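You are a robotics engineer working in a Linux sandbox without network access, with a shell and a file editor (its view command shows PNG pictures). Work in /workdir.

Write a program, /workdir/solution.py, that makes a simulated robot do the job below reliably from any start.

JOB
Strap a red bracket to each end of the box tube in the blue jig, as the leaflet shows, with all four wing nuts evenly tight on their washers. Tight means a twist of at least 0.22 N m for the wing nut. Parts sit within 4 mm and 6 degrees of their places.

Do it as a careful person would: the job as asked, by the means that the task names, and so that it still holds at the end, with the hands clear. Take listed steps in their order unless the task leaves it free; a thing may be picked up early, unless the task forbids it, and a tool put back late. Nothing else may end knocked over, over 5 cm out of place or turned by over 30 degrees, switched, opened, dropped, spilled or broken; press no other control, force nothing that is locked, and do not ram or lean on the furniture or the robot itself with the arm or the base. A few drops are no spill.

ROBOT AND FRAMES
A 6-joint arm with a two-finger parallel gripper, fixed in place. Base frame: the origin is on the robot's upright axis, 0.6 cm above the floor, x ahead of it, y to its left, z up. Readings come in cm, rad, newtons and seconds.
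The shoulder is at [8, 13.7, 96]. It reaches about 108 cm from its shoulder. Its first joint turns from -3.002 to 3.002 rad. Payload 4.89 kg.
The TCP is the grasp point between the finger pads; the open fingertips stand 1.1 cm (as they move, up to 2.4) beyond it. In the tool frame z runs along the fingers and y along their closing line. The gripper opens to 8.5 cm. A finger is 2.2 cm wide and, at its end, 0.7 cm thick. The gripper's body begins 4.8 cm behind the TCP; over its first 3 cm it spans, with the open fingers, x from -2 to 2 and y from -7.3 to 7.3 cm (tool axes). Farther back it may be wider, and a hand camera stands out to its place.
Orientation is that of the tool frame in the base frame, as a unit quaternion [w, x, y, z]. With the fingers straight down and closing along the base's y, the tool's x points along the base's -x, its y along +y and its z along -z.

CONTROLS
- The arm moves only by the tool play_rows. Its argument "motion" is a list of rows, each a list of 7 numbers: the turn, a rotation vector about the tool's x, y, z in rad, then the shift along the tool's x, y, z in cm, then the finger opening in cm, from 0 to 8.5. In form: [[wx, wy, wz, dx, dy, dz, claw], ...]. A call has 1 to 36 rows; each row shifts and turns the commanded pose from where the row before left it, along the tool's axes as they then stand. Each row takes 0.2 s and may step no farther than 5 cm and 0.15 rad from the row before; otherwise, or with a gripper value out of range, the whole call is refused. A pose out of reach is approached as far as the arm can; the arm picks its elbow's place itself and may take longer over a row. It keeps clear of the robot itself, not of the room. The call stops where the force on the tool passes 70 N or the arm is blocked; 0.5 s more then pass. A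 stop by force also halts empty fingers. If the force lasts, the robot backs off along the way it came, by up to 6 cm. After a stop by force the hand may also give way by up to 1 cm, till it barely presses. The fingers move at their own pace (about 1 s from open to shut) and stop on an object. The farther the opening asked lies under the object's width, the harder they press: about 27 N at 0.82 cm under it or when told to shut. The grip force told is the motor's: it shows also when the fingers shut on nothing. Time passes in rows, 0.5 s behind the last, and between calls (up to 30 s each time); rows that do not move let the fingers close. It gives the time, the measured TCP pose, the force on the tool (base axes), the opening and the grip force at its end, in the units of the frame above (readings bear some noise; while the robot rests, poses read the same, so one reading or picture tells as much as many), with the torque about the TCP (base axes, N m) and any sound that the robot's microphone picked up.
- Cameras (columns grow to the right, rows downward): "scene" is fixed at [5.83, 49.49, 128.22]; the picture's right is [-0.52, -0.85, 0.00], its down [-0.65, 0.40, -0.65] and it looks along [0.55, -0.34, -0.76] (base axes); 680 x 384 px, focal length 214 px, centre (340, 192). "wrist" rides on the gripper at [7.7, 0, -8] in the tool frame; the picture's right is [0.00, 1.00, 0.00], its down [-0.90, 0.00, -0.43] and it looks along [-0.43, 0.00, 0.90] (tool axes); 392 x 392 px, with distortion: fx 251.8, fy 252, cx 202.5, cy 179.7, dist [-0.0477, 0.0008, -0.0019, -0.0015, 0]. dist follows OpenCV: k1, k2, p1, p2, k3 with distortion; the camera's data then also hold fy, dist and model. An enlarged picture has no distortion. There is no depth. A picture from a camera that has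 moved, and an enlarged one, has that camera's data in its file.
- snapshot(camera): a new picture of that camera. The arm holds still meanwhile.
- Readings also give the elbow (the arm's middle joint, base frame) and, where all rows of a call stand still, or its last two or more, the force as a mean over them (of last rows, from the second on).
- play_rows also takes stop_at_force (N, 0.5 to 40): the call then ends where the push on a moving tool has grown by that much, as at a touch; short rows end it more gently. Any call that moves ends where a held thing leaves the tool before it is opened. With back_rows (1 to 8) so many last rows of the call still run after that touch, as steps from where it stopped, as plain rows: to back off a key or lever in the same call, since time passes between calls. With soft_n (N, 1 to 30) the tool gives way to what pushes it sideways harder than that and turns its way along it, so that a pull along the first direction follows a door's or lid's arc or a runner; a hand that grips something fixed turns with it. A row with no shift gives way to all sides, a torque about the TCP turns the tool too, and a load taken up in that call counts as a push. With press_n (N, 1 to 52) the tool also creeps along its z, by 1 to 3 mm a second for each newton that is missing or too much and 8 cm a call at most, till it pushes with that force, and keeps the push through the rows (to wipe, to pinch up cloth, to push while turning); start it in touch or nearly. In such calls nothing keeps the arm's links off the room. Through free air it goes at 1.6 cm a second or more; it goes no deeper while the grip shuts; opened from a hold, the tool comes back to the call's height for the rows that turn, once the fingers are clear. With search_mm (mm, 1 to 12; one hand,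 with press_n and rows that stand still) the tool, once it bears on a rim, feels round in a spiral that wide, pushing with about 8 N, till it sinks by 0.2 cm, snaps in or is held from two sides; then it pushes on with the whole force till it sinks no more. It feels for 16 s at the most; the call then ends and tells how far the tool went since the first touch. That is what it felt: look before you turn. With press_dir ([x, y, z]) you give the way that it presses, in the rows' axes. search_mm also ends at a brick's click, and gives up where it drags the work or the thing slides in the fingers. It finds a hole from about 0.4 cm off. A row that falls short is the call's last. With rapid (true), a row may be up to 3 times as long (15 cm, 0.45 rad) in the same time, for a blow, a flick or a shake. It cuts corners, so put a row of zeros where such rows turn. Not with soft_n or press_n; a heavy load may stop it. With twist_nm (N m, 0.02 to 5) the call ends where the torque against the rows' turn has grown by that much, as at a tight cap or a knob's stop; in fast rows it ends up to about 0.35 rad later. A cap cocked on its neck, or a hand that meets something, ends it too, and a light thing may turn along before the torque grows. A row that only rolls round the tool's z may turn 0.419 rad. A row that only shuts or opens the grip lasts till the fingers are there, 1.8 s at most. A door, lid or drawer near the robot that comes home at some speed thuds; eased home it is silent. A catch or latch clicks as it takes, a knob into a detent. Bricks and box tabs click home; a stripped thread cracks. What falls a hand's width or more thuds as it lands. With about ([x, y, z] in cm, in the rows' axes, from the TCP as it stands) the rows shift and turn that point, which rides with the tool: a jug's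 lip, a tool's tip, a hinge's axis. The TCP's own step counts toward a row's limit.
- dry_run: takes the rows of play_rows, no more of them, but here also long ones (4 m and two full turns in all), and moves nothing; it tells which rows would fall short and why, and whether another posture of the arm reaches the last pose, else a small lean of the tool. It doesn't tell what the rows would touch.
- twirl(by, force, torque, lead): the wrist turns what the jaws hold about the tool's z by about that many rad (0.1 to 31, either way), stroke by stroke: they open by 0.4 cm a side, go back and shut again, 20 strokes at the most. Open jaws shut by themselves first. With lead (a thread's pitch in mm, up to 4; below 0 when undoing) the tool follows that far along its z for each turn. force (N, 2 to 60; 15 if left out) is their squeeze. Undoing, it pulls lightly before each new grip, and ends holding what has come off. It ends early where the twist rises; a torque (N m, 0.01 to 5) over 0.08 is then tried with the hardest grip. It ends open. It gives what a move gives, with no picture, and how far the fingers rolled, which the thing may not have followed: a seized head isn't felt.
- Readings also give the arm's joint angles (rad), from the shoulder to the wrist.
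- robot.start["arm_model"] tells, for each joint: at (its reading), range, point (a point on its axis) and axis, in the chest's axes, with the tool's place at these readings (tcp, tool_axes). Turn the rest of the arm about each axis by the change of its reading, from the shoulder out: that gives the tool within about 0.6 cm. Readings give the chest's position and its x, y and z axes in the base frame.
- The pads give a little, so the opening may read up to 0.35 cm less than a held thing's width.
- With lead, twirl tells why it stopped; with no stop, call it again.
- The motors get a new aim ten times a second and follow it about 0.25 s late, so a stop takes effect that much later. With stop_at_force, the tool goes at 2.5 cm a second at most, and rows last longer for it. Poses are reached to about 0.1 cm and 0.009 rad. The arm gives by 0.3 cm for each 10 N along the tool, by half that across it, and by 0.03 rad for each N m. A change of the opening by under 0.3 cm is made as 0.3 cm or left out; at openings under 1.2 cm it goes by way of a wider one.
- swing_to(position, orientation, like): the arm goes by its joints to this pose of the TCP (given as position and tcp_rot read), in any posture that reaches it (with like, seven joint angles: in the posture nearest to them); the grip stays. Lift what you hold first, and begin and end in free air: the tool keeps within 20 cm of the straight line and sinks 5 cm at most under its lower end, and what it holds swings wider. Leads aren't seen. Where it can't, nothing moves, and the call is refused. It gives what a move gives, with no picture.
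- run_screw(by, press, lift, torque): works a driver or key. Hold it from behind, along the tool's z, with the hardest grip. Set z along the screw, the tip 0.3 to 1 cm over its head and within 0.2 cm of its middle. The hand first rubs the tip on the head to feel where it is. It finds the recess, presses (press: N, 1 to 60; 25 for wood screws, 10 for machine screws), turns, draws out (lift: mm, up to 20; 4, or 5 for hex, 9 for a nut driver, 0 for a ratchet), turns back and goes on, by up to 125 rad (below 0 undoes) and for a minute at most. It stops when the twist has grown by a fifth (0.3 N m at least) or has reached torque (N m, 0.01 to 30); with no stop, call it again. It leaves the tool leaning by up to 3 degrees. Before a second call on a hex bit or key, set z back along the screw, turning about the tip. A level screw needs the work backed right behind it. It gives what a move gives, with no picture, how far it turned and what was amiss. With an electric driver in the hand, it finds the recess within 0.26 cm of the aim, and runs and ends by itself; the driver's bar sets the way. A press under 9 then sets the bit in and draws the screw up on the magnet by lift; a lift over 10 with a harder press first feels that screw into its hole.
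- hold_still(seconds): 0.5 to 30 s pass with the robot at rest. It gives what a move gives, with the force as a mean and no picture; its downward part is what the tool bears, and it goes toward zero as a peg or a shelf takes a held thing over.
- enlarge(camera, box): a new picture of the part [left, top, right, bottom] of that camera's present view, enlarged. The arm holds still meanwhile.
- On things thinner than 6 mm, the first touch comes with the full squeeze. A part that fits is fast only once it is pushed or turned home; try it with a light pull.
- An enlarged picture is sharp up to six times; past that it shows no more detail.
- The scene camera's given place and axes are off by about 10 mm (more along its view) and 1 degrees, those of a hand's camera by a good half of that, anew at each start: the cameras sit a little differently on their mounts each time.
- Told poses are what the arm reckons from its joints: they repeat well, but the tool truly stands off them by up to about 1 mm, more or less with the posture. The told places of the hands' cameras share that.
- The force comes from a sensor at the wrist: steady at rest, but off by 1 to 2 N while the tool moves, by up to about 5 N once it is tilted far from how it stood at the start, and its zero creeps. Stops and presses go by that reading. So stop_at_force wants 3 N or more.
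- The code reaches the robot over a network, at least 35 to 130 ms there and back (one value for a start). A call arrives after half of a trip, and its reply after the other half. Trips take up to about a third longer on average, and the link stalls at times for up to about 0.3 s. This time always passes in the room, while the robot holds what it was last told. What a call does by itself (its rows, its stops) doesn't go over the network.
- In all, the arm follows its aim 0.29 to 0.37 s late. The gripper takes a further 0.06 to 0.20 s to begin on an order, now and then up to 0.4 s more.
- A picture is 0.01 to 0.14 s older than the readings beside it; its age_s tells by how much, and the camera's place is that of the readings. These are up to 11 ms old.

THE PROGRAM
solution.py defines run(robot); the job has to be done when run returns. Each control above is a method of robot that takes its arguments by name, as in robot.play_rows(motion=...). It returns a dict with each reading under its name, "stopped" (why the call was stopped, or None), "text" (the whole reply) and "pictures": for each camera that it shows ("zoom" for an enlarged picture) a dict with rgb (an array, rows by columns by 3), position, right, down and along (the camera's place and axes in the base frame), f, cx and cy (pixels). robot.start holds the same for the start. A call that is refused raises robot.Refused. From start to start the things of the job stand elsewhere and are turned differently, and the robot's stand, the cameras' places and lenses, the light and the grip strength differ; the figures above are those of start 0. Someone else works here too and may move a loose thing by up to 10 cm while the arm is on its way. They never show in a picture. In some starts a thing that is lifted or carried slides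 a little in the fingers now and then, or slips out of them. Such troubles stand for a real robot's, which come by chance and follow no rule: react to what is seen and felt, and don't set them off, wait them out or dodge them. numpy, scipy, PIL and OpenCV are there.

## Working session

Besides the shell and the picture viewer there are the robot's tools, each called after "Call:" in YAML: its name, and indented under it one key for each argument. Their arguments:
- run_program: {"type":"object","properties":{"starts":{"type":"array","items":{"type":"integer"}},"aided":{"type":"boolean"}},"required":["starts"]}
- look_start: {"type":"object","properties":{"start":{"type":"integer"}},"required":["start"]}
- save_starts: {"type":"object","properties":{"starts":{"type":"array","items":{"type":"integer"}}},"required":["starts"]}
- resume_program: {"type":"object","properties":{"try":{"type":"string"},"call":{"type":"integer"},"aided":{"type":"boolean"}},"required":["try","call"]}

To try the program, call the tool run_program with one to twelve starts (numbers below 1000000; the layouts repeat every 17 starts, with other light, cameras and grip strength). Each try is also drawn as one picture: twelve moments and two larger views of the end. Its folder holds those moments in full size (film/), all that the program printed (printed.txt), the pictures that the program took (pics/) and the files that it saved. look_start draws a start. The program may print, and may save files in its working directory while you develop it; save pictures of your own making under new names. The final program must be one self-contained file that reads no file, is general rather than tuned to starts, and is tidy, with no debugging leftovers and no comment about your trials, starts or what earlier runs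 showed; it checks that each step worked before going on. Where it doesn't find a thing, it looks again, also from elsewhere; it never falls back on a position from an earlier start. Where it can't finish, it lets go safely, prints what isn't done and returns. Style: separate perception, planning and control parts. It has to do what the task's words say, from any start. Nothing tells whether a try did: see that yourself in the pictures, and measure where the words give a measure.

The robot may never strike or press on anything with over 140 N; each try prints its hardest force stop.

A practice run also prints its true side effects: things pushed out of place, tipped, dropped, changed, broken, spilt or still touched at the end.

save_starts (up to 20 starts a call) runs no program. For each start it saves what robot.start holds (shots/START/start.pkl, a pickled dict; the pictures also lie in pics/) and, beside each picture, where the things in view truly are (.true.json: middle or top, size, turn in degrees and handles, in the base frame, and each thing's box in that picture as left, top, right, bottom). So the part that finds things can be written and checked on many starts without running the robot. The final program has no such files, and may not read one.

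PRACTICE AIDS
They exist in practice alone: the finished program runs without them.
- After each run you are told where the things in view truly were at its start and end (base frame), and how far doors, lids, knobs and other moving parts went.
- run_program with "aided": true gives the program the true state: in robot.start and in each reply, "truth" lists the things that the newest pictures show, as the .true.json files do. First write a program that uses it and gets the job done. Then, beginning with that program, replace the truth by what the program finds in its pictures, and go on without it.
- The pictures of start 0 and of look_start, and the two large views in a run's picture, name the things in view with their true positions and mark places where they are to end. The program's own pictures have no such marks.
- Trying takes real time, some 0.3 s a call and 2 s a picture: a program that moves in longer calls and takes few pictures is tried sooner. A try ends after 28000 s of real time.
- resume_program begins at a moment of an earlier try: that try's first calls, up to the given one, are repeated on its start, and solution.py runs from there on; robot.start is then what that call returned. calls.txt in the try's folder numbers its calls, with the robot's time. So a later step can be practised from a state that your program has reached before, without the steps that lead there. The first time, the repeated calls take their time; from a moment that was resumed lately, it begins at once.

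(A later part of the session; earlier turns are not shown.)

View /workdir/v/a.png

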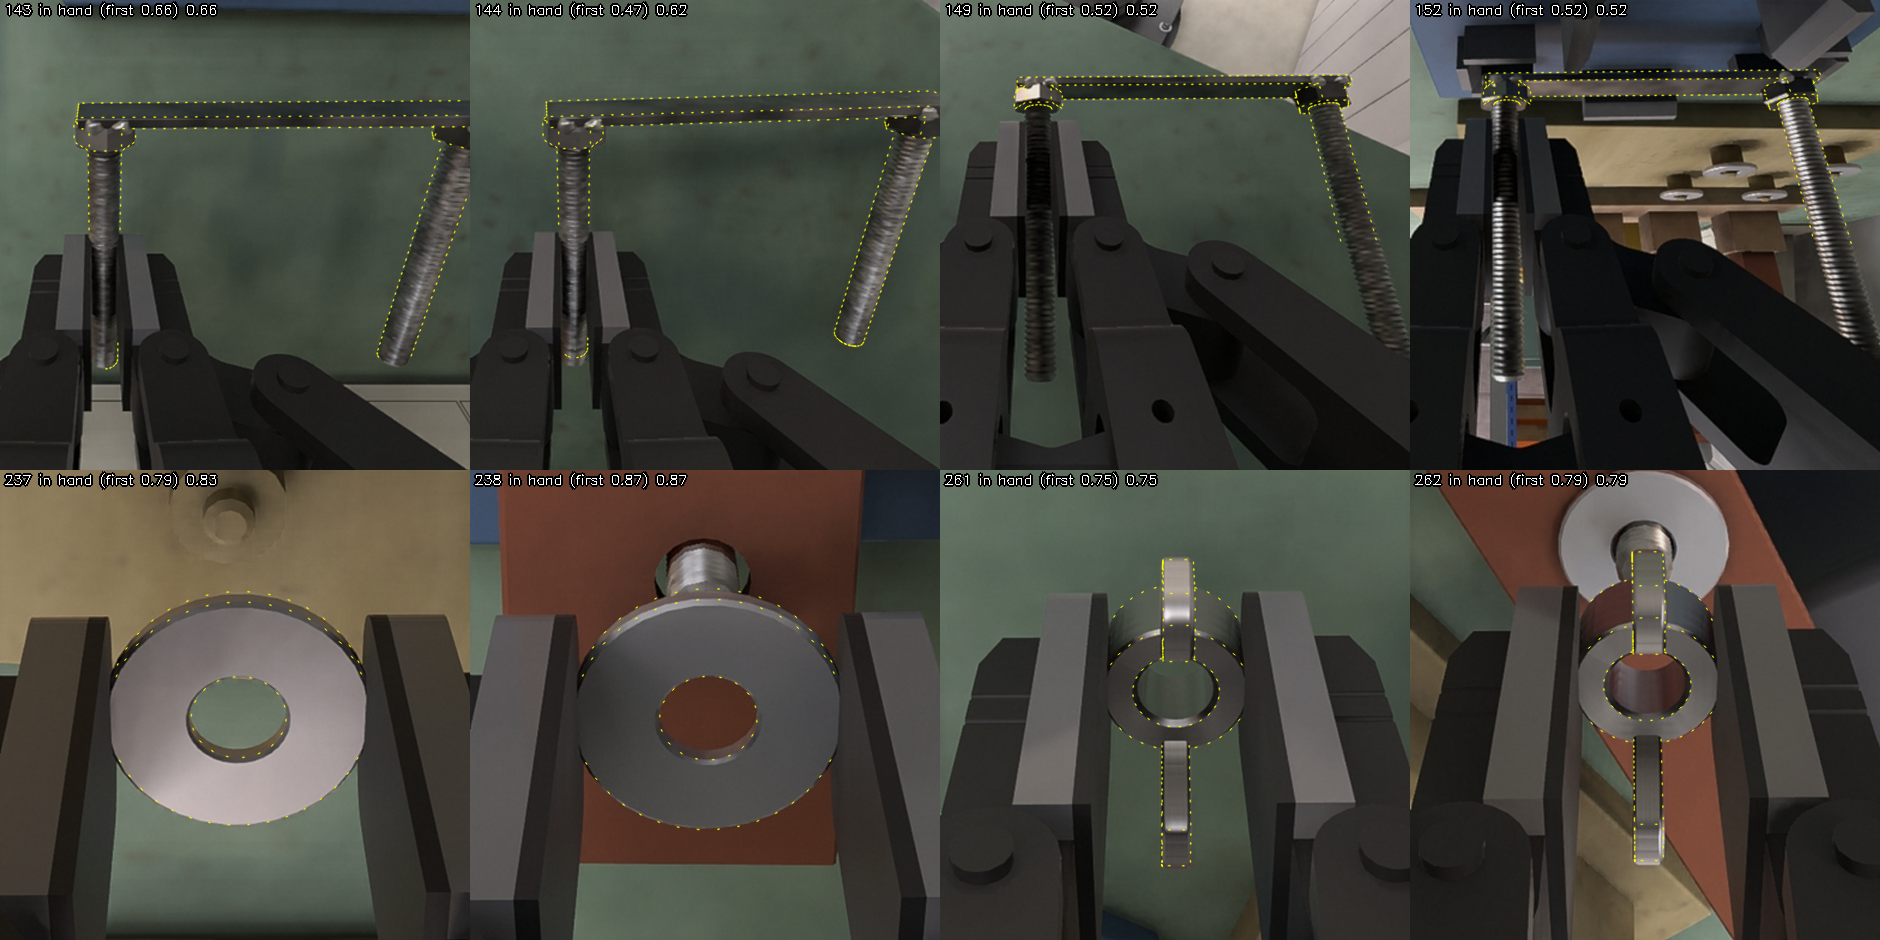

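```bash
cd /workdir && wc -l src/*.py && cat mk.sh && cat src/a_geom.py src/b_shape.py
```

```text
    96 src/a_geom.py
   157 src/b_shape.py
   277 src/c_parts.py
   179 src/d_fit.py
    99 src/e1_detect.py
    61 src/e2_jig.py
   112 src/e3_search.py
   108 src/f_kin.py
    78 src/g1_route.py
   190 src/g2_grasp.py
    52 src/g3_seats.py
   124 src/h_arm.py
   163 src/i1_scout.py
   181 src/i2_handle.py
    80 src/i3_wrench.py
   133 src/j_job.py
  2090 total
cat /workdir/src/*.py /workdir/dev/devhooks.py /workdir/dev/truthw.py "$@" > /workdir/solution.py; python -c "import ast;ast.parse(open('/workdir/solution.py').read())"
import itertools
import math
from dataclasses import dataclass

import cv2
import numpy as np
from scipy import ndimage, optimize
from scipy.spatial import ConvexHull
from scipy.spatial.transform import Rotation

# ======================================================================
# Geometry (cm, rad; a pose is a 4 x 4 matrix)
# ======================================================================

EX, EY, EZ = np.eye(3)
rad = math.radians


def unit(v):
    v = np.asarray(v, float)
    return v / (np.linalg.norm(v, axis=-1, keepdims=True) + 1e-12)


def norm(v):
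    return float(np.linalg.norm(v))


def wrap(a, period=2 * math.pi):
    return (a + period / 2) % period - period / 2


def rot(vec):
    return cv2.Rodrigues(np.asarray(vec, float))[0]


def rotvec(R):
    return Rotation.from_matrix(R).as_rotvec()


def pose(R=None, p=(0, 0, 0)):
    T = np.eye(4)
    if R is not None:
        T[:3, :3] = R
    T[:3, 3] = p
    return T


def inv(T):
    return pose(T[:3, :3].T, -T[:3, :3].T @ T[:3, 3])


def apply(T, pts):
    return np.asarray(pts, float) @ T[:3, :3].T + T[:3, 3]


def shifted(T, d):
    """T moved by d, given in the axes of its parent frame."""
    return pose(T[:3, :3], T[:3, 3] + np.asarray(d, float))


def turned(T, vec, centre=None):
    """T turned by a rotation vector of its parent frame about a point (its own origin if none)."""
    centre = T[:3, 3] if centre is None else np.asarray(centre, float)
    R = rot(vec)
    return pose(R @ T[:3, :3], centre + R @ (T[:3, 3] - centre))


def frame_zx(z, x):
    """The rotation with this z axis and its x axis nearest to x."""
    z = unit(z)
    y = unit(np.cross(z, x))
    return np.column_stack([np.cross(y, z), y, z])


def heading(a):
    return np.array([math.cos(a), math.sin(a), 0.0])


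def azimuth(v):
    return math.atan2(v[1], v[0])


def angle_between(a, b):
    return math.acos(float(np.clip(unit(a) @ unit(b), -1, 1)))


def gap(A, B):
    """Distance and angle between two poses."""
    return norm(A[:3, 3] - B[:3, 3]), norm(rotvec(A[:3, :3].T @ B[:3, :3]))


def blend(A, B, s):
    R = A[:3, :3] @ rot(s * rotvec(A[:3, :3].T @ B[:3, :3]))
    return pose(R, (1 - s) * A[:3, 3] + s * B[:3, 3])


def block(xs, ys, zs):
    """Corners of a box with these ranges."""
    return np.array(list(itertools.product(xs, ys, zs)), float)


def lathe(profile, at=(0, 0), sides=32, phase=0.0):
    """Corners of an upright round or many-sided body with a profile of (radius, z)."""
    a = phase + np.arange(sides) * 2 * math.pi / sides
    return np.array([[at[0] + r * math.cos(t), at[1] + r * math.sin(t), z] for r, z in profile for t in a])


def mirrored(corners, axes):
    """A piece and its mirror images across the named axes."""
    signs = [(1, -1) if name in axes else (1,) for name in "xyz"]
    return [corners * s for s in itertools.product(*signs)]


class Boxes:
    """A set of oriented boxes: middles, axes (as columns) and half sizes."""

    def __init__(self, middle, axes, half):
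        self.middle, self.axes, self.half = middle, axes, half

    @staticmethod
    def around(pieces):
        low = np.array([p.min(0) for p in pieces]).reshape(-1, 3)
        high = np.array([p.max(0) for p in pieces]).reshape(-1, 3)
        return Boxes((low + high) / 2, np.tile(np.eye(3), (len(low), 1, 1)), (high - low) / 2)

    @staticmethod
    def join(sets):
        sets = [Boxes.around([]), *sets]
        return Boxes(*(np.concatenate([getattr(s, k) for s in sets]) for k in ("middle", "axes", "half")))

    def __getitem__(self, index):
        return Boxes(self.middle[index], self.axes[index], self.half[index])

    def at(self, T):
        return Boxes(apply(T, self.middle), T[:3, :3] @ self.axes, self.half)

    def grown(self, by):
        return Boxes(self.middle, self.axes, self.half + by)

    def extent(self):
        return np.einsum("nij,nj->ni", np.abs(self.axes), self.half)

    def tops(self):
        return (self.middle + self.extent())[:, 2]

    def lowest(self):
        return float((self.middle - self.extent())[:, 2].min())

    def distance(self, points):
        """From each point to the nearest box."""
        local = np.einsum("pni,nij->pnj", np.reshape(points, (-1, 1, 3)) - self.middle, self.axes)
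        return np.linalg.norm(np.maximum(np.abs(local) - self.half, 0), axis=2).min(1, initial=1e3)

    def gaps(self, other, most=2.0):
        """Each box's least gap to another set by separating axes: negative for an overlap, capped at most."""
        apart = np.abs(self.middle[:, None] - other.middle) - self.extent()[:, None] - other.extent()
        i, j = np.nonzero((apart < most).all(2))
        A, B = self.axes[i], other.axes[j]
        a, b = A.transpose(0, 2, 1), B.transpose(0, 2, 1)
        across = np.cross(a[:, :, None], b[:, None]).reshape(-1, 9, 3) + 1e-7 * a[:, :1]
        lines = unit(np.concatenate([a, b, across], 1) * 1e3)
        gaps = (np.abs(lines @ (other.middle[j] - self.middle[i])[:, :, None])
                - np.abs(lines @ A) @ self.half[i][:, :, None] - np.abs(lines @ B) @ other.half[j][:, :, None])
        least = np.full(len(self.middle), float(most))
        np.minimum.at(least, i, gaps[..., 0].max(1))
        return least

    def clearance(self, other, most=2.0):
        return float(self.gaps(other, most).min())

    def entry(self, eye, points):
        """Where each ray from eye to a point first enters a box, as a share of its length (inf if never)."""
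        start = np.einsum("ni,nij->nj", eye - self.middle, self.axes)
        way = ((points - eye) @ self.axes).transpose(1, 0, 2) + 1e-9
        a, b = (-self.half - start) / way, (self.half - start) / way
        near, far = np.minimum(a, b).max(2), np.maximum(a, b).min(2)
        return np.where((near < far) & (near > 0), near, np.inf).min(1, initial=np.inf)


class Shape:
    """A rigid thing made of convex pieces, with points along its edges for matching to pictures.

    rings are the rims of holes: (middle, normal, radius). step is the spacing of the edge points.
    """

    def __init__(self, pieces, step, rings=(), boxes=None):
        self.pieces, self.corners, self.step = pieces, np.concatenate(pieces), step
        self.boxes = Boxes.around(pieces) if boxes is None else boxes
        self.middle = (self.corners.min(0) + self.corners.max(0)) / 2
        self.radius = float(np.linalg.norm(self.corners - self.middle, axis=1).max())
        faces, rows = [], []
        for piece in pieces:
            hull = ConvexHull(piece)
            faces.append(np.unique(hull.equations.round(6), axis=0))
            rows += self._edge_points(hull, step)
        for middle, normal, radius in rings:
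            R = frame_zx(normal, (1, 0.1, 0.01))
            for a in np.linspace(0, 2 * math.pi, max(10, int(2 * math.pi * radius / step)), endpoint=False):
                rows.append((middle + radius * R @ heading(a), R @ heading(a + math.pi / 2), normal, normal, (1, 1, 0)))
        self.faces = np.concatenate(faces)
        self.first_face = np.cumsum([0] + [len(f) for f in faces[:-1]])
        rows = np.array(rows, float)
        p, n1, n2 = rows[:, 0], rows[:, 2], rows[:, 3]
        seam = (self._inside(p + 0.02 * (n2 - n1)) | self._inside(p + 0.02 * (n1 - n2)))
        seam &= ~self._inside(p + 0.02 * (n1 + n2)) & (np.abs((n1 * n2).sum(1)) < 0.01)
        rows = rows[~seam & ~self._inside(p)]
        self.points, self.tangents, self.side1, self.side2 = (rows[:, k] for k in range(4))
        self.sharp, self.weight = rows[:, 4, 0] > 0, rows[:, 4, 1]

    @staticmethod
    def _edge_points(hull, step):
        rows = []
        for i, j in ((i, j) for i, near in enumerate(hull.neighbors) for j in near if j > i):
            n1, n2 = hull.equations[i, :3], hull.equations[j, :3]
            if n1 @ n2 < 0.9999:
                a, b = hull.points[np.intersect1d(hull.simplices[i], hull.simplices[j])]
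                n = max(1, round(norm(b - a) / step))
                kind = (n1 @ n2 < 0.8, min(1.0, norm(b - a) / step), 0)
                rows += [(a + (k + 0.5) / n * (b - a), unit(b - a), n1, n2, kind) for k in range(n)]
        return rows

    def _inside(self, points):
        depth = points @ self.faces[:, :3].T + self.faces[:, 3]
        return (np.maximum.reduceat(depth, self.first_face, axis=1) < -0.005).any(1)

    def hides(self, eye, points):
        """Which points the thing hides from the eye; both are in its own frame."""
        depth = points @ self.faces[:, :3].T + self.faces[:, 3] + 0.01
        rate = (eye - points) @ self.faces[:, :3].T + 1e-12
        t = -depth / rate
        enter = np.maximum.reduceat(np.where(rate < 0, t, 0), self.first_face, axis=1)
        leave = np.minimum.reduceat(np.where(rate > 0, t, 1), self.first_face, axis=1)
        return (np.maximum(enter, 0) < np.minimum(leave, 1)).any(1)

    def edges_seen(self, eye):
        """The edge points that show from an eye in the thing's frame, and their weights (outlines count most)."""
        look = eye - self.points
        front1, front2 = (look * self.side1).sum(1) > 0, (look * self.side2).sum(1) > 0
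        index = np.nonzero((front1 != front2) | (self.sharp & front1))[0]
        index = index[~self.hides(eye, self.points[index])]
        crease = (front1 & front2)[index] & ((self.side1[index] * self.side2[index]).sum(1) < 0.99)
        return index, self.weight[index] * np.where(crease, 0.5, 1.0)

    def is_outline(self, eye, index):
        look = eye - self.points[index]
        return (look * self.side1[index]).sum(1) * (look * self.side2[index]).sum(1) < 0

    def resting(self, R, xy, floor):
        """The pose with this rotation whose middle is over xy and whose lowest corner is on the floor."""
        middle = R @ self.middle
        return pose(R, (xy[0] - middle[0], xy[1] - middle[1], floor - (self.corners @ R[2]).min()))
```

```bash
cd /workdir && cat src/c_parts.py src/d_fit.py
```

```text
# ======================================================================
# The things of the job
# ======================================================================

PLATE = 0.8             # thickness of the jig's plate; the jig's frame lies on its top, y away from the robot
POCKET_X = 9.3          # the straps' places along the jig
BOLT_X = 4.1            # the bolts' places along a strap, and the holes' along a bracket
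BAR = 0.25              # thickness of a strap's bar
BOLT_TOP = 7.35
TUBE_HEIGHT = 6.0
SHEET = 0.3             # thickness of a bracket
WASHER_HEIGHT = 0.2
HUB = 1.69              # width of a wing nut's hub
LEAD = 0.125 / (2 * math.pi)    # how far a nut goes along its bolt for each radian
SLAB = 1.2              # thickness of the boards that hold the washers and the brackets
PEGS = [(x, y) for x in (-3, 3) for y in (2.5, 7.5)]
PEG_SHOULDER = 2.2
BATTENS = (-2.95, 4.55)
BATTEN_TOP = 5.4


def jig_shape():
    def stop(face, back, span, height, order):
        profile = ((face, 0), (back, 0), (back, height), ((face + back) / 2, height), (face, height - 0.4))
        return np.array([[a, b, z] for b in span for a, z in profile])[:, order]

    across, along = [0, 1, 2], [1, 0, 2]
    return Shape([block((-13.48, 13.48), (-6.79, 6.79), (-PLATE, 0)),
                  *mirrored(stop(POCKET_X + 0.77, POCKET_X + 1.37, (3.2, 5.2), 1.135, across), "xy"),
                  *mirrored(stop(POCKET_X - 0.77, POCKET_X - 1.37, (3.2, 5.2), 1.135, across), "xy"),
                  *mirrored(stop(4.87, 5.47, (POCKET_X - 0.77, POCKET_X + 0.77), 1.135, along), "xy"),
                  *mirrored(stop(2.06, 2.66, (3.8, 6.2), 2.435, along), "xy"),
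                  *mirrored(stop(11.06, 11.66, (-1.5, 1.5), 1.635, across), "x"),
                  *mirrored(lathe([(0.63, 0), (0.63, 0.45), (0.55, 0.54)], (4.5, 5.2), 6, math.pi / 2), "xy")], 0.5)


def strap_shape():
    """Its frame is under the middle of the bar, with z along the bolts."""
    bolt = lathe([(0.385, 0.75), (0.385, BOLT_TOP - 0.07), (0.31, BOLT_TOP)], (BOLT_X, 0), 20)
    head = lathe([(0.7, BAR), (0.7, 0.75)], (BOLT_X, 0), 6)
    return Shape([block((-4.7, 4.7), (-0.6, 0.6), (0, BAR)), *mirrored(head, "x"), *mirrored(bolt, "x")], 0.22)


def tube_shape():
    corner = [(11, 1.7 + 0.3 * math.cos(a), TUBE_HEIGHT / 2 - 0.3 + 0.3 * math.sin(a)) for a in np.radians([0, 30, 60, 90])]
    return Shape([np.concatenate(mirrored(np.array(corner), "xyz"))], 0.4)


def bracket_shape():
    """Its frame is on top, midway between the bolt holes; the hanging flange is at +y."""
    holes = [(middle, normal, 0.475) for s in (1, -1) for middle, normal in (
        ((s * BOLT_X, 0, 0), EZ), ((s * BOLT_X, 0, -SHEET), -EZ),
        ((s * 6.13, 2.15, -2.15), EY), ((s * 6.13, 2.15 - SHEET, -2.15), -EY))]
    return Shape([block((-7.8, 7.8), (-1.65, 2.15), (-SHEET, 0)),
                  block((-7.8, 7.8), (2.15 - SHEET, 2.15), (-3.8, -SHEET))], 0.22, holes)


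def washer_shape():
    return Shape([lathe([(1.2, -WASHER_HEIGHT / 2), (1.2, WASHER_HEIGHT / 2)], sides=40)], 0.15,
                 [((0, 0, s * WASHER_HEIGHT / 2), s * EZ, 0.435) for s in (1, -1)])


def nut_shape():
    """Its frame is under the hub, with the wings along x."""
    outline = [(0.75, 0.2), (1.3, 0.39), (1.9, 1.21), (1.85, 1.8), (1.62, 2.03), (1.14, 1.97), (0.72, 0.97)]
    wing = np.array([[x, y, z] for x, z in outline for y in (-0.16, 0.16)])
    return Shape([lathe([(HUB / 2, 0), (HUB / 2, 0.98)]), *mirrored(wing, "x")], 0.13,
                 [((0, 0, 0), -EZ, 0.5), ((0, 0, 0.98), EZ, 0.5)])


def peg_board_shape():
    slab = block((-6, 6), (-10.5, 10.5), (0, SLAB))
    pegs = [lathe([(r, SLAB), (r, top)], at) for at in PEGS for r, top in ((0.7, PEG_SHOULDER), (0.3, 2.6))]
    return Shape([slab], 0.4, boxes=Boxes.around([slab, *pegs]))


def batten_board_shape():
    slab = block((-6.5, 6.5), (-8.5, 8.5), (0, SLAB))
    battens = [block((x - 1.1, x + 1.1), (-7.2, 7.2), (SLAB, BATTEN_TOP)) for x in BATTENS]
    return Shape([slab], 0.4, boxes=Boxes.around([slab, *battens]))


def leaflet_shape():
    """A leaning sheet on a stand; its frame is on the bench, under the middle of its lower edge."""
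    lean, sheet = pose(rot(EX * -0.39)), block((-21, 21), (0, 0.2), (0, 31.8))
    return Shape([apply(lean, sheet)], 0.6, boxes=Boxes.join([
        Boxes.around([sheet]).grown(0.5).at(lean), Boxes.around([block((-21.5, 21.5), (5, 12.5), (0, 12))])]))


JIG = jig_shape()

# What is fixed together with the jig, in its frame: the bench, its two walls, the rack of bars and the next workplace.
BENCH = np.array([[-58.0, -20.0], [34.0, 34.0]])
FIXTURES = Boxes.around([
    block((-58, 150), (-20, 34), (-6, -PLATE)),
    block((-70, -57.5), (-90, 34), (-PLATE, 150)), block((-58, 150), (33.5, 45), (-PLATE, 150)),
    block((34, 43), (-12.6, 17.9), (-PLATE, 0.7)),
    block((37, 40), (-11.5, 5), (0, 3.8)), block((37.5, 39.5), (-11, 4.5), (0, 19.4)),
    block((36, 41), (6, 17.5), (0, 3.8)), block((36.4, 40.6), (6.5, 17), (0, 17.7)),
    block((45, 150), (-12, 34), (0, 7)), block((54, 150), (18, 34), (0, 30))])


@dataclass
class Pinch:
    """A place for the fingers on a part."""
    middle: tuple
    line: np.ndarray                # the closing line
    width: float
    places: list                    # where on the pads the middle may be
    cost: float = 0.0
    firm: bool = True               # whether it is exact enough for fitting the part
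    second: np.ndarray = None       # from the middle to another contact that the pads must cover
    approach: np.ndarray = None     # the only way that the fingers may point


class Kind:
    """A sort of thing: its shape, the turns that leave it looking the same, and how it lies and is pinched.

    cell is the grain (cm) of a search for it, and sure the score of a fit that can be trusted.
    rests are (rotation, cost of using it as a halt on the way, or None).
    perch is the height above the bench at which it is kept on its board, if any.
    tint is its colour against the bench's, as mean and spread of brightness, redness and yellowness.
    """

    def __init__(self, name, shape, cell, sure, twins=(), rests=((np.eye(3), 0),), pinches=(), perch=None, tint=None):
        self.name, self.shape, self.cell, self.sure = name, shape, cell, sure
        self.rests, self.pinches, self.perch, self.tint = rests, pinches, perch, tint
        self.twins = [pose(rot(turn)) for turn in ((0, 0, 0), *twins)]
        self.round = len(twins) > 8

    def lying(self, rests=None):
        """Its rests, or the given ones, at all headings that look different, as finely as a search needs them."""
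        rests = [R for R, _ in self.rests] if rests is None else rests
        count, rotations = int(math.pi * self.shape.radius / self.cell), []
        for k, R in enumerate(rests):
            alike = [sum(R[2] @ twin[:3, :3] @ other[2] > 0.999 for twin in self.twins) for other in rests[:k + 1]]
            if not any(alike[:-1]):
                turns = np.linspace(0, 2 * math.pi / alike[-1], max(1, count // alike[-1]), endpoint=False)
                rotations += [rot(EZ * turn) @ R for turn in turns]
        return rotations

    def tumbled(self):
        """Rotations with any side up, for a thing that leans on something."""
        ups = [heading(2.4 * k) * math.sqrt(1 - z * z) + z * EZ for k, z in enumerate(np.linspace(-0.99, 0.99, 110))]
        turns = np.array(self.twins)[:, :3, :3]
        return self.lying([frame_zx(up, EX).T for up in ups if np.argmax(turns @ up @ (0.3, 0.5, 0.8)) == 0])

    def miss(self, A, B):
        """Distance and angle between two poses of such a thing."""
        shift = norm(apply(A, self.shape.middle) - apply(B, self.shape.middle))
        if self.round:
            return shift, abs(wrap(angle_between(A[:3, 2], B[:3, 2]), math.pi))
        return shift, min(gap(A @ twin, B)[1] for twin in self.twins)


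def pad_places(*places):
    """Places on a pad as (sideways, depth behind the fingertip), with their mirror images."""
    return sorted({(side * x, depth) for x, depth in places for side in (1, -1)})


HALF_TURN = EZ * math.pi
WOOD = ((0.0, 0.28, 0.17), (1.5, 0.13, 0.17))
ON_BOLT = pad_places((0, 0.4), (0, 1.0), (0.6, 0.3), (0.75, 0.3))
ON_WING = pad_places((0, 0.25), (0, 0.5), (0, 1.0), (0.6, 0.14), (0.85, 0.14), (0.7, 0.3), (0.6, 0.6))
ON_RIM = pad_places((0, 0.06), (0, 0.25), (0, 0.42))

STRAP = Kind("strap", strap_shape(), 0.3, 0.42, [HALF_TURN],
             [(rot(EX * rad(92)), 0), (rot(EX * rad(-92)), 0), (np.eye(3), 1.5)],
             [Pinch((s * BOLT_X, 0, z), EX, 0.78, ON_BOLT, 0.1 * abs(z - 4)) for s in (1, -1) for z in (2.8, 4.4, 6.0)]
             + [Pinch((s * BOLT_X, 0, 6.0), EY, 0.78, [(0, 1.0)], 0.3) for s in (1, -1)]
             + [Pinch((0, 0, BAR / 2), EZ, BAR, [(0, 0.45)], firm=False)],
             tint=((-0.55, 0.1, -0.04), (0.35, 0.1, 0.15)))
TUBE = Kind("tube", tube_shape(), 0.5, 0.52, np.eye(3) * math.pi,
            [(rot(EX * k * math.pi / 2), 0) for k in range(4)],
            [Pinch((0, 0, z), EY, 4.0, [(0, 1.5)], 0.1 * (z == 0)) for z in (-1.2, 0, 1.2)]
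            + [Pinch((0, y, 0), EZ, 6.0, [(0, 1.2)], 0.3, False) for y in (-0.6, 0.6)],
            tint=((-0.8, 0.11, -0.13), (0.4, 0.1, 0.12)))
BRACKET = Kind("bracket", bracket_shape(), 0.4, 0.55, [],
               [(rot(EX * math.pi), 0), (rot(EX * -math.pi / 2), 0), (rot(EX * math.pi / 4), None)],
               [Pinch((s * 3.5, 0.25, -0.15), EY, 3.8, [(0, 1.4)]) for s in (1, -1)],
               perch=BATTEN_TOP + SHEET - 3.8, tint=((-0.3, 0.7, 0.05), (1.0, 0.2, 0.4)))
WASHER = Kind("washer", washer_shape(), 0.15, 0.6,
              [rotvec(rot(EZ * k * math.pi / 6) @ rot(EX * flip)) for k in range(12) for flip in (0, math.pi)][1:],
              pinches=[Pinch((0, 0, 0), heading(k * math.pi / 6), 2.4, ON_RIM) for k in range(6)], perch=PEG_SHOULDER)
NUT = Kind("wing nut", nut_shape(), 0.2, 0.5, [HALF_TURN],
           [(np.eye(3), 0), (rot(EX * rad(123)), 0), (rot(EX * rad(-123)), 0), (rot(EX * math.pi), None)]
           + [(rot(EY * roll) @ rot(EX * side * math.pi / 2), 0.3) for roll in (0.33, -0.33) for side in (1, -1)],
           [Pinch((0, 0, 0.55), EY, HUB, [(0, 0.25)], approach=-EZ),
            Pinch((0, 0, 0.5), EY, HUB, pad_places((0, 0.3), (0.5, 0.3)), 0.3, False),
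            Pinch((0, 0, 1.35), EX, 3.8, ON_WING, firm=False),
            Pinch((0, 0, 1.0), EZ, 2.0, pad_places((0, 0.7), (0, 0.4)), 1.0, False)]
           + [Pinch(1.35 * EZ - apart / 2, heading(skew), 3.7, ON_WING, 0.2, False, apart)
              for skew in (0.33, -0.33) for s in (1, -1) for apart in [s * 1.23 * heading(skew + math.pi / 2)]])
PEG_BOARD = Kind("peg board", peg_board_shape(), 0.5, 0.5, [HALF_TURN], tint=WOOD)
BATTEN_BOARD = Kind("batten board", batten_board_shape(), 0.5, 0.5, [HALF_TURN], tint=WOOD)
LEAFLET = Kind("leaflet", leaflet_shape(), 0.8, 0.45)


STOCK = {BRACKET: 2, TUBE: 1, PEG_BOARD: 1, BATTEN_BOARD: 1, STRAP: 2, WASHER: 4, NUT: 4}


class Thing:
    def __init__(self, kind, T):
        self.kind, self.shape, self.pose = kind, kind.shape, T
        self.exact = False      # whether it has been looked at closely, and left alone since
        self.fitted = False     # whether it has its place in the assembly
        self.misses = []        # the tool poses of grasps that came to nothing

    @property
    def middle(self):
        return apply(self.pose, self.shape.middle)

    @property
    def boxes(self):
        return self.shape.boxes.at(self.pose)


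class World:
    """What is known of the workplace."""

    # Until the bench has been surveyed, parts may lie anywhere on it and the leaflet anywhere along its back.
    UNSURVEYED = Boxes.around([block((-58, 34), (-20, 34), (-PLATE, 6)), block((-40, 34), (17, 34), (0, 14)),
                               block((-40, 34), (23, 34), (0, 31))])

    def __init__(self, jig):
        self.jig, self.things, self.surveyed = jig, [], False

    @property
    def bench(self):
        return self.jig[2, 3] - PLATE

    def all(self, kind):
        return [thing for thing in self.things if thing.kind is kind]

    def loose(self, kind):
        return [thing for thing in self.all(kind) if not thing.fitted]

    def parts_near(self, boxes, reach):
        return [thing for thing in self.things if thing.kind.pinches and boxes.clearance(thing.boxes, reach) < reach]

    def disturb(self, boxes, reach):
        """Notes that the parts near these boxes may have been moved."""
        for thing in self.parts_near(boxes, reach):
            thing.exact = False

    def obstacles(self, *but):
        """All solid things as boxes; the bench comes first."""
        return Boxes.join([FIXTURES.at(self.jig), JIG.boxes.at(self.jig)]
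                          + [thing.boxes for thing in self.things if thing not in but])

    def drawn(self, *but):
        """The shapes whose edges are expected in pictures, with their poses."""
        return [(JIG, self.jig)] + [(thing.shape, thing.pose) for thing in self.things if thing not in but]

    def on_bench(self, points, border=0.0):
        local = apply(inv(self.jig), points)[..., :2]
        return ((local > BENCH[0] + border) & (local < BENCH[1] - border)).all(-1)

    def supports(self, point, *but):
        """Which of the obstacles are level, broad enough to bear a thing, and under a point."""
        boxes = self.obstacles(*but)
        upright = np.abs(boxes.axes[:, 2]) > 0.995
        local = np.einsum("ni,nij->nj", point - boxes.middle, boxes.axes)
        return upright.any(1) & (upright | ((boxes.half > 1.8) & (np.abs(local) < boxes.half))).all(1) & (boxes.tops() < point[2])

    def floor(self, point, *but):
        """The height of the bench, plate, board or part under a point."""
        return float(self.obstacles(*but).tops()[self.supports(point, *but)].max(initial=self.bench))

    def has_room(self, kind, T, *but):
        """Whether such a thing could be there without going through another."""
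        inner = [piece.mean(0) for piece in kind.shape.pieces if not kind.round]
        twin = any(norm(thing.middle - apply(T, kind.shape.middle)) < 1 for thing in self.all(kind) if thing not in but)
        sunk = self.obstacles(*but).grown(-0.15).distance(apply(T, [*kind.shape.points[::5], *inner * 8])) == 0
        return not twin and sunk.mean() < 0.15


# ======================================================================
# Perception: pictures, and fitting the shapes to their edges
# ======================================================================

class Picture:
    """An undistorted picture with its camera's pose. hand holds the boxes of the fingers that block its view."""

    COLOUR = np.array([[1 / 3, 1 / 3, 1 / 3], [2, -2, 0], [0.7, 0.7, -1.4]], np.float32)

    def __init__(self, shot, correction=np.eye(4)):
        self.rgb = np.asarray(shot["rgb"], np.uint8)
        self.told = pose(frame_zx(shot["along"], shot["right"]), shot["position"])
        self.f, self.centre = shot["f"], np.array([shot["cx"], shot["cy"]]) - 0.5
        self.size = np.array(self.rgb.shape[1::-1])
        self.camera = self.told @ correction
        self.tool, self.hand = None, Boxes.around([])
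        self._slopes, self.tints = {}, {}

    @property
    def eye(self):
        return self.camera[:3, 3]

    def project(self, points):
        local = (points - self.eye) @ self.camera[:3, :3]
        return local[..., :2] / np.maximum(local[..., 2:], 0.1) * self.f + self.centre

    def rays(self, uv):
        flat = (np.asarray(uv, float) - self.centre) / self.f
        return np.concatenate([flat, np.ones_like(flat[..., :1])], -1) @ self.camera[:3, :3].T

    def on_level(self, uv, z):
        way = self.rays(uv)
        return self.eye + way * (z - self.eye[2]) / np.minimum(way[..., 2:], -1e-3)

    def holds(self, uv, border=3):
        return ((uv > border) & (uv < self.size - 1 - border)).all(-1)

    def pixels_per_cm(self, point):
        return self.f / max(1.0, (point - self.eye) @ self.camera[:3, 2])

    def covered(self, boxes):
        """A mask of the pixels that these boxes cover."""
        mask = np.zeros(self.rgb.shape[:2], np.uint8)
        for middle, axes, half in zip(boxes.middle, boxes.axes, boxes.half):
            corners = middle + block(*zip(-half, half)) @ axes.T
            depth = (corners - self.eye) @ self.camera[:3, 2] - 1.5
            cuts = [corners[i] + (corners[j] - corners[i]) * depth[i] / (depth[i] - depth[j])
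                    for i in np.nonzero(depth > 0)[0] for j in np.nonzero(depth <= 0)[0]]
            if depth.max() > 0:
                uv = self.project(np.array([*corners[depth > 0], *cuts]))
                cv2.fillConvexPoly(mask, cv2.convexHull(uv.round().astype(np.int32)), 1)
        return mask > 0

    def slopes(self, blur):
        """The structure tensor (xx, xy, yy) of the colour's slope, relative to the local brightness."""
        blur = 0.8 * 1.5 ** max(0, round(math.log(blur / 0.8, 1.5)))
        if blur not in self._slopes:
            image = cv2.GaussianBlur(self.rgb.astype(np.float32) @ self.COLOUR.T, (0, 0), blur)
            image[..., 1:] /= image[..., :1] + 25
            gain = np.full_like(image, (blur + 0.5) / 8)
            gain[..., 0] /= cv2.blur(image[..., 0], (int(6 * blur) * 2 + 1,) * 2) + 20
            gx, gy = (cv2.Sobel(image, cv2.CV_32F, *d) * gain for d in ((1, 0), (0, 1)))
            self._slopes[blur] = np.stack([(gx * gx).sum(2), (gx * gy).sum(2), (gy * gy).sum(2)], -1)
        return self._slopes[blur]

    def edges(self, shape, T, screens=None):
        """The shape's edge points that show here: indices, weights, pixels and outward normals in the picture."""
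        index, weight = shape.edges_seen(apply(inv(T), self.eye))
        points = apply(T, shape.points[index])
        uv = self.project(points)
        along = unit(self.project(points + 0.01 * shape.tangents[index] @ T[:3, :3].T) - uv)
        normal = along[:, ::-1] * (1, -1)
        outward = self.project(points + 0.01 * (shape.side1 + shape.side2)[index] @ T[:3, :3].T) - uv
        normal[(normal * outward).sum(1) < 0] *= -1
        keep = self.holds(uv)
        for boxes in (self.hand, screens):
            if boxes is not None and keep.any():
                reach = np.linalg.norm(points[keep] - self.eye, axis=1)
                keep[keep] = boxes.entry(self.eye, points[keep]) > 1 - 0.15 / reach
        return index[keep], weight[keep], uv[keep], normal[keep]

    def trace(self, canvas, drawn, value, width):
        """Draws the edges of some (shape, pose) pairs on an image of this picture's size."""
        for shape, T in drawn:
            _, _, marks, normals = self.edges(shape, T)
            half = 0.7 * shape.step * min(self.pixels_per_cm(T[:3, 3]), self.f / 12) * normals[:, ::-1] * (1, -1)
            cv2.polylines(canvas, np.stack([marks - half, marks + half], 1).round().astype(np.int32), False, value, width)


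def sample(image, uv):
    """An image's values at an array of pixels."""
    flat = np.reshape(uv, (-1, 2)).astype(np.float32)
    grid = np.concatenate([flat, np.zeros((1024 - len(flat) % 1024, 2), np.float32)]).reshape(-1, 1024, 2)
    values = cv2.remap(image, grid, None, cv2.INTER_LINEAR, borderMode=cv2.BORDER_REPLICATE)
    return values.reshape(-1, *image.shape[2:])[:len(flat)].reshape(*np.shape(uv)[:-1], *image.shape[2:])


FAINT_EDGE = 0.04


def find_edges(picture, uv, normal, reach, outline=False):
    """Along each normal, the offset (pixels) of the likeliest edge within reach, and how distinct it is.

    On an outline the outermost edge is preferred, since shiny things have streaks inside.
    """
    steps = np.linspace(-1.3, 1.3, 27) * reach
    tensor = sample(picture.slopes(reach / 6), uv[:, None] + steps[:, None] * normal[:, None])
    nx, ny = normal[:, :1], normal[:, 1:]
    across = np.maximum(tensor[..., 0] * nx * nx + 2 * tensor[..., 1] * nx * ny + tensor[..., 2] * ny * ny, 0)
    aligned = (across / (tensor[..., 0] + tensor[..., 2] + 1e-9))[:, 1:-1] ** 2
    slope = np.sqrt(across)
    before, here, after = slope[:, :-2], slope[:, 1:-1], slope[:, 2:]
    distinct = aligned * here ** 2 / (here ** 2 + FAINT_EDGE ** 2) * ((here >= before) & (here > after))
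    beyond = np.maximum.accumulate(np.pad(distinct, ((0, 0), (0, 1)))[:, :0:-1], axis=1)[:, ::-1]
    merit = distinct * here ** 0.2 * (1 - 0.6 * np.reshape(outline, (-1, 1)) * beyond ** 2)
    best = np.argmax(merit * np.exp(-(steps[1:-1] / reach) ** 2), axis=1)
    pick = np.arange(len(uv)), best
    fine = 0.5 * (after[pick] - before[pick]) / np.maximum(2 * here[pick] - before[pick] - after[pick], 1e-9)
    return steps[1:-1][best] + np.clip(fine, -0.5, 0.5) * (steps[1] - steps[0]), distinct[pick]


def edge_gradient(picture, points, normal):
    """Pixels along each normal for a centimetre that its point moves along each base axis."""
    local = (points - picture.eye) @ picture.camera[:3, :3]
    slope = np.column_stack([normal, -(normal * local[:, :2]).sum(1) / local[:, 2]])
    return slope * (picture.f / local[:, 2:]) @ picture.camera[:3, :3].T


FREE = (1, 1, 1, 3, 3, 3)
LEVEL = (1e-4, 1e-4, 1, 3, 3, 3)
FLAT = (1e-4, 1e-4, 1, 3, 3, 1e-3)


NEAR = (0.3, 0.25, 0.2, 0.12, 0.08, 0.06)


def fit(shape, T, pictures, reach=NEAR, slack=FREE, screens=None, about=None):
    """Draws a pose onto the edges in some pictures. Gives the pose and the share of its edges that are there.

    reach lists how far (cm) edges are sought, round by round. slack tells how far the pose may
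    turn about and shift along the base's axes, or those of the frame named about.
    Each picture may slide a little, as the arm's poses are not exact.
    """
    size = 6 + 2 * len(pictures)
    state = np.zeros(size)
    stiffness = np.concatenate([slack, np.full(size - 6, 0.03 if len(pictures) > 1 else 1e-4)]) ** -2.0
    axes, pivot = (np.eye(3), shape.middle) if about is None else (about[:3, :3], apply(inv(T), about[:3, 3]))
    score = 0.0
    for radius in reach if pictures else ():
        middle = apply(T, pivot)
        rows, misses, weights, distincts = [], [], [], []
        for k, picture in enumerate(pictures):
            index, weight, uv, normal = picture.edges(shape, T, screens)
            scale = picture.pixels_per_cm(middle)
            pixels = max(2.0, radius * scale)
            outline = shape.is_outline(apply(inv(T), picture.eye), index)
            miss, distinct = find_edges(picture, uv + scale * state[6 + 2 * k:8 + 2 * k], normal, pixels, outline)
            points = apply(T, shape.points[index])
            slope = edge_gradient(picture, points, normal)
            row = np.zeros((len(index), size))
            row[:, :3], row[:, 3:6] = np.cross(points - middle, slope) @ axes, slope @ axes
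            row[:, 6 + 2 * k:8 + 2 * k] = scale * normal
            rows.append(row / pixels)
            misses.append(miss / pixels)
            weights.append(weight)
            distincts.append(distinct)
        J, miss, weight, distinct = map(np.concatenate, (rows, misses, weights, distincts))
        if weight.sum() < 6:
            return T, 0.0
        step = np.zeros(size)
        for width in (1.0, 0.6, 0.4, 0.3):
            w = 2 * weight * distinct / (1 + ((miss - J @ step) / width) ** 2) ** 2
            step = np.linalg.solve(J.T @ (J * w[:, None]) + np.diag(stiffness), J.T @ (w * miss) - stiffness * state)
        state += step
        T = shifted(turned(T, axes @ step[:3], middle), axes @ step[3:6])
        score = float(weight @ (distinct * np.exp(-((miss - J @ step) / 0.7) ** 2)) / weight.sum())
    return T, score
```

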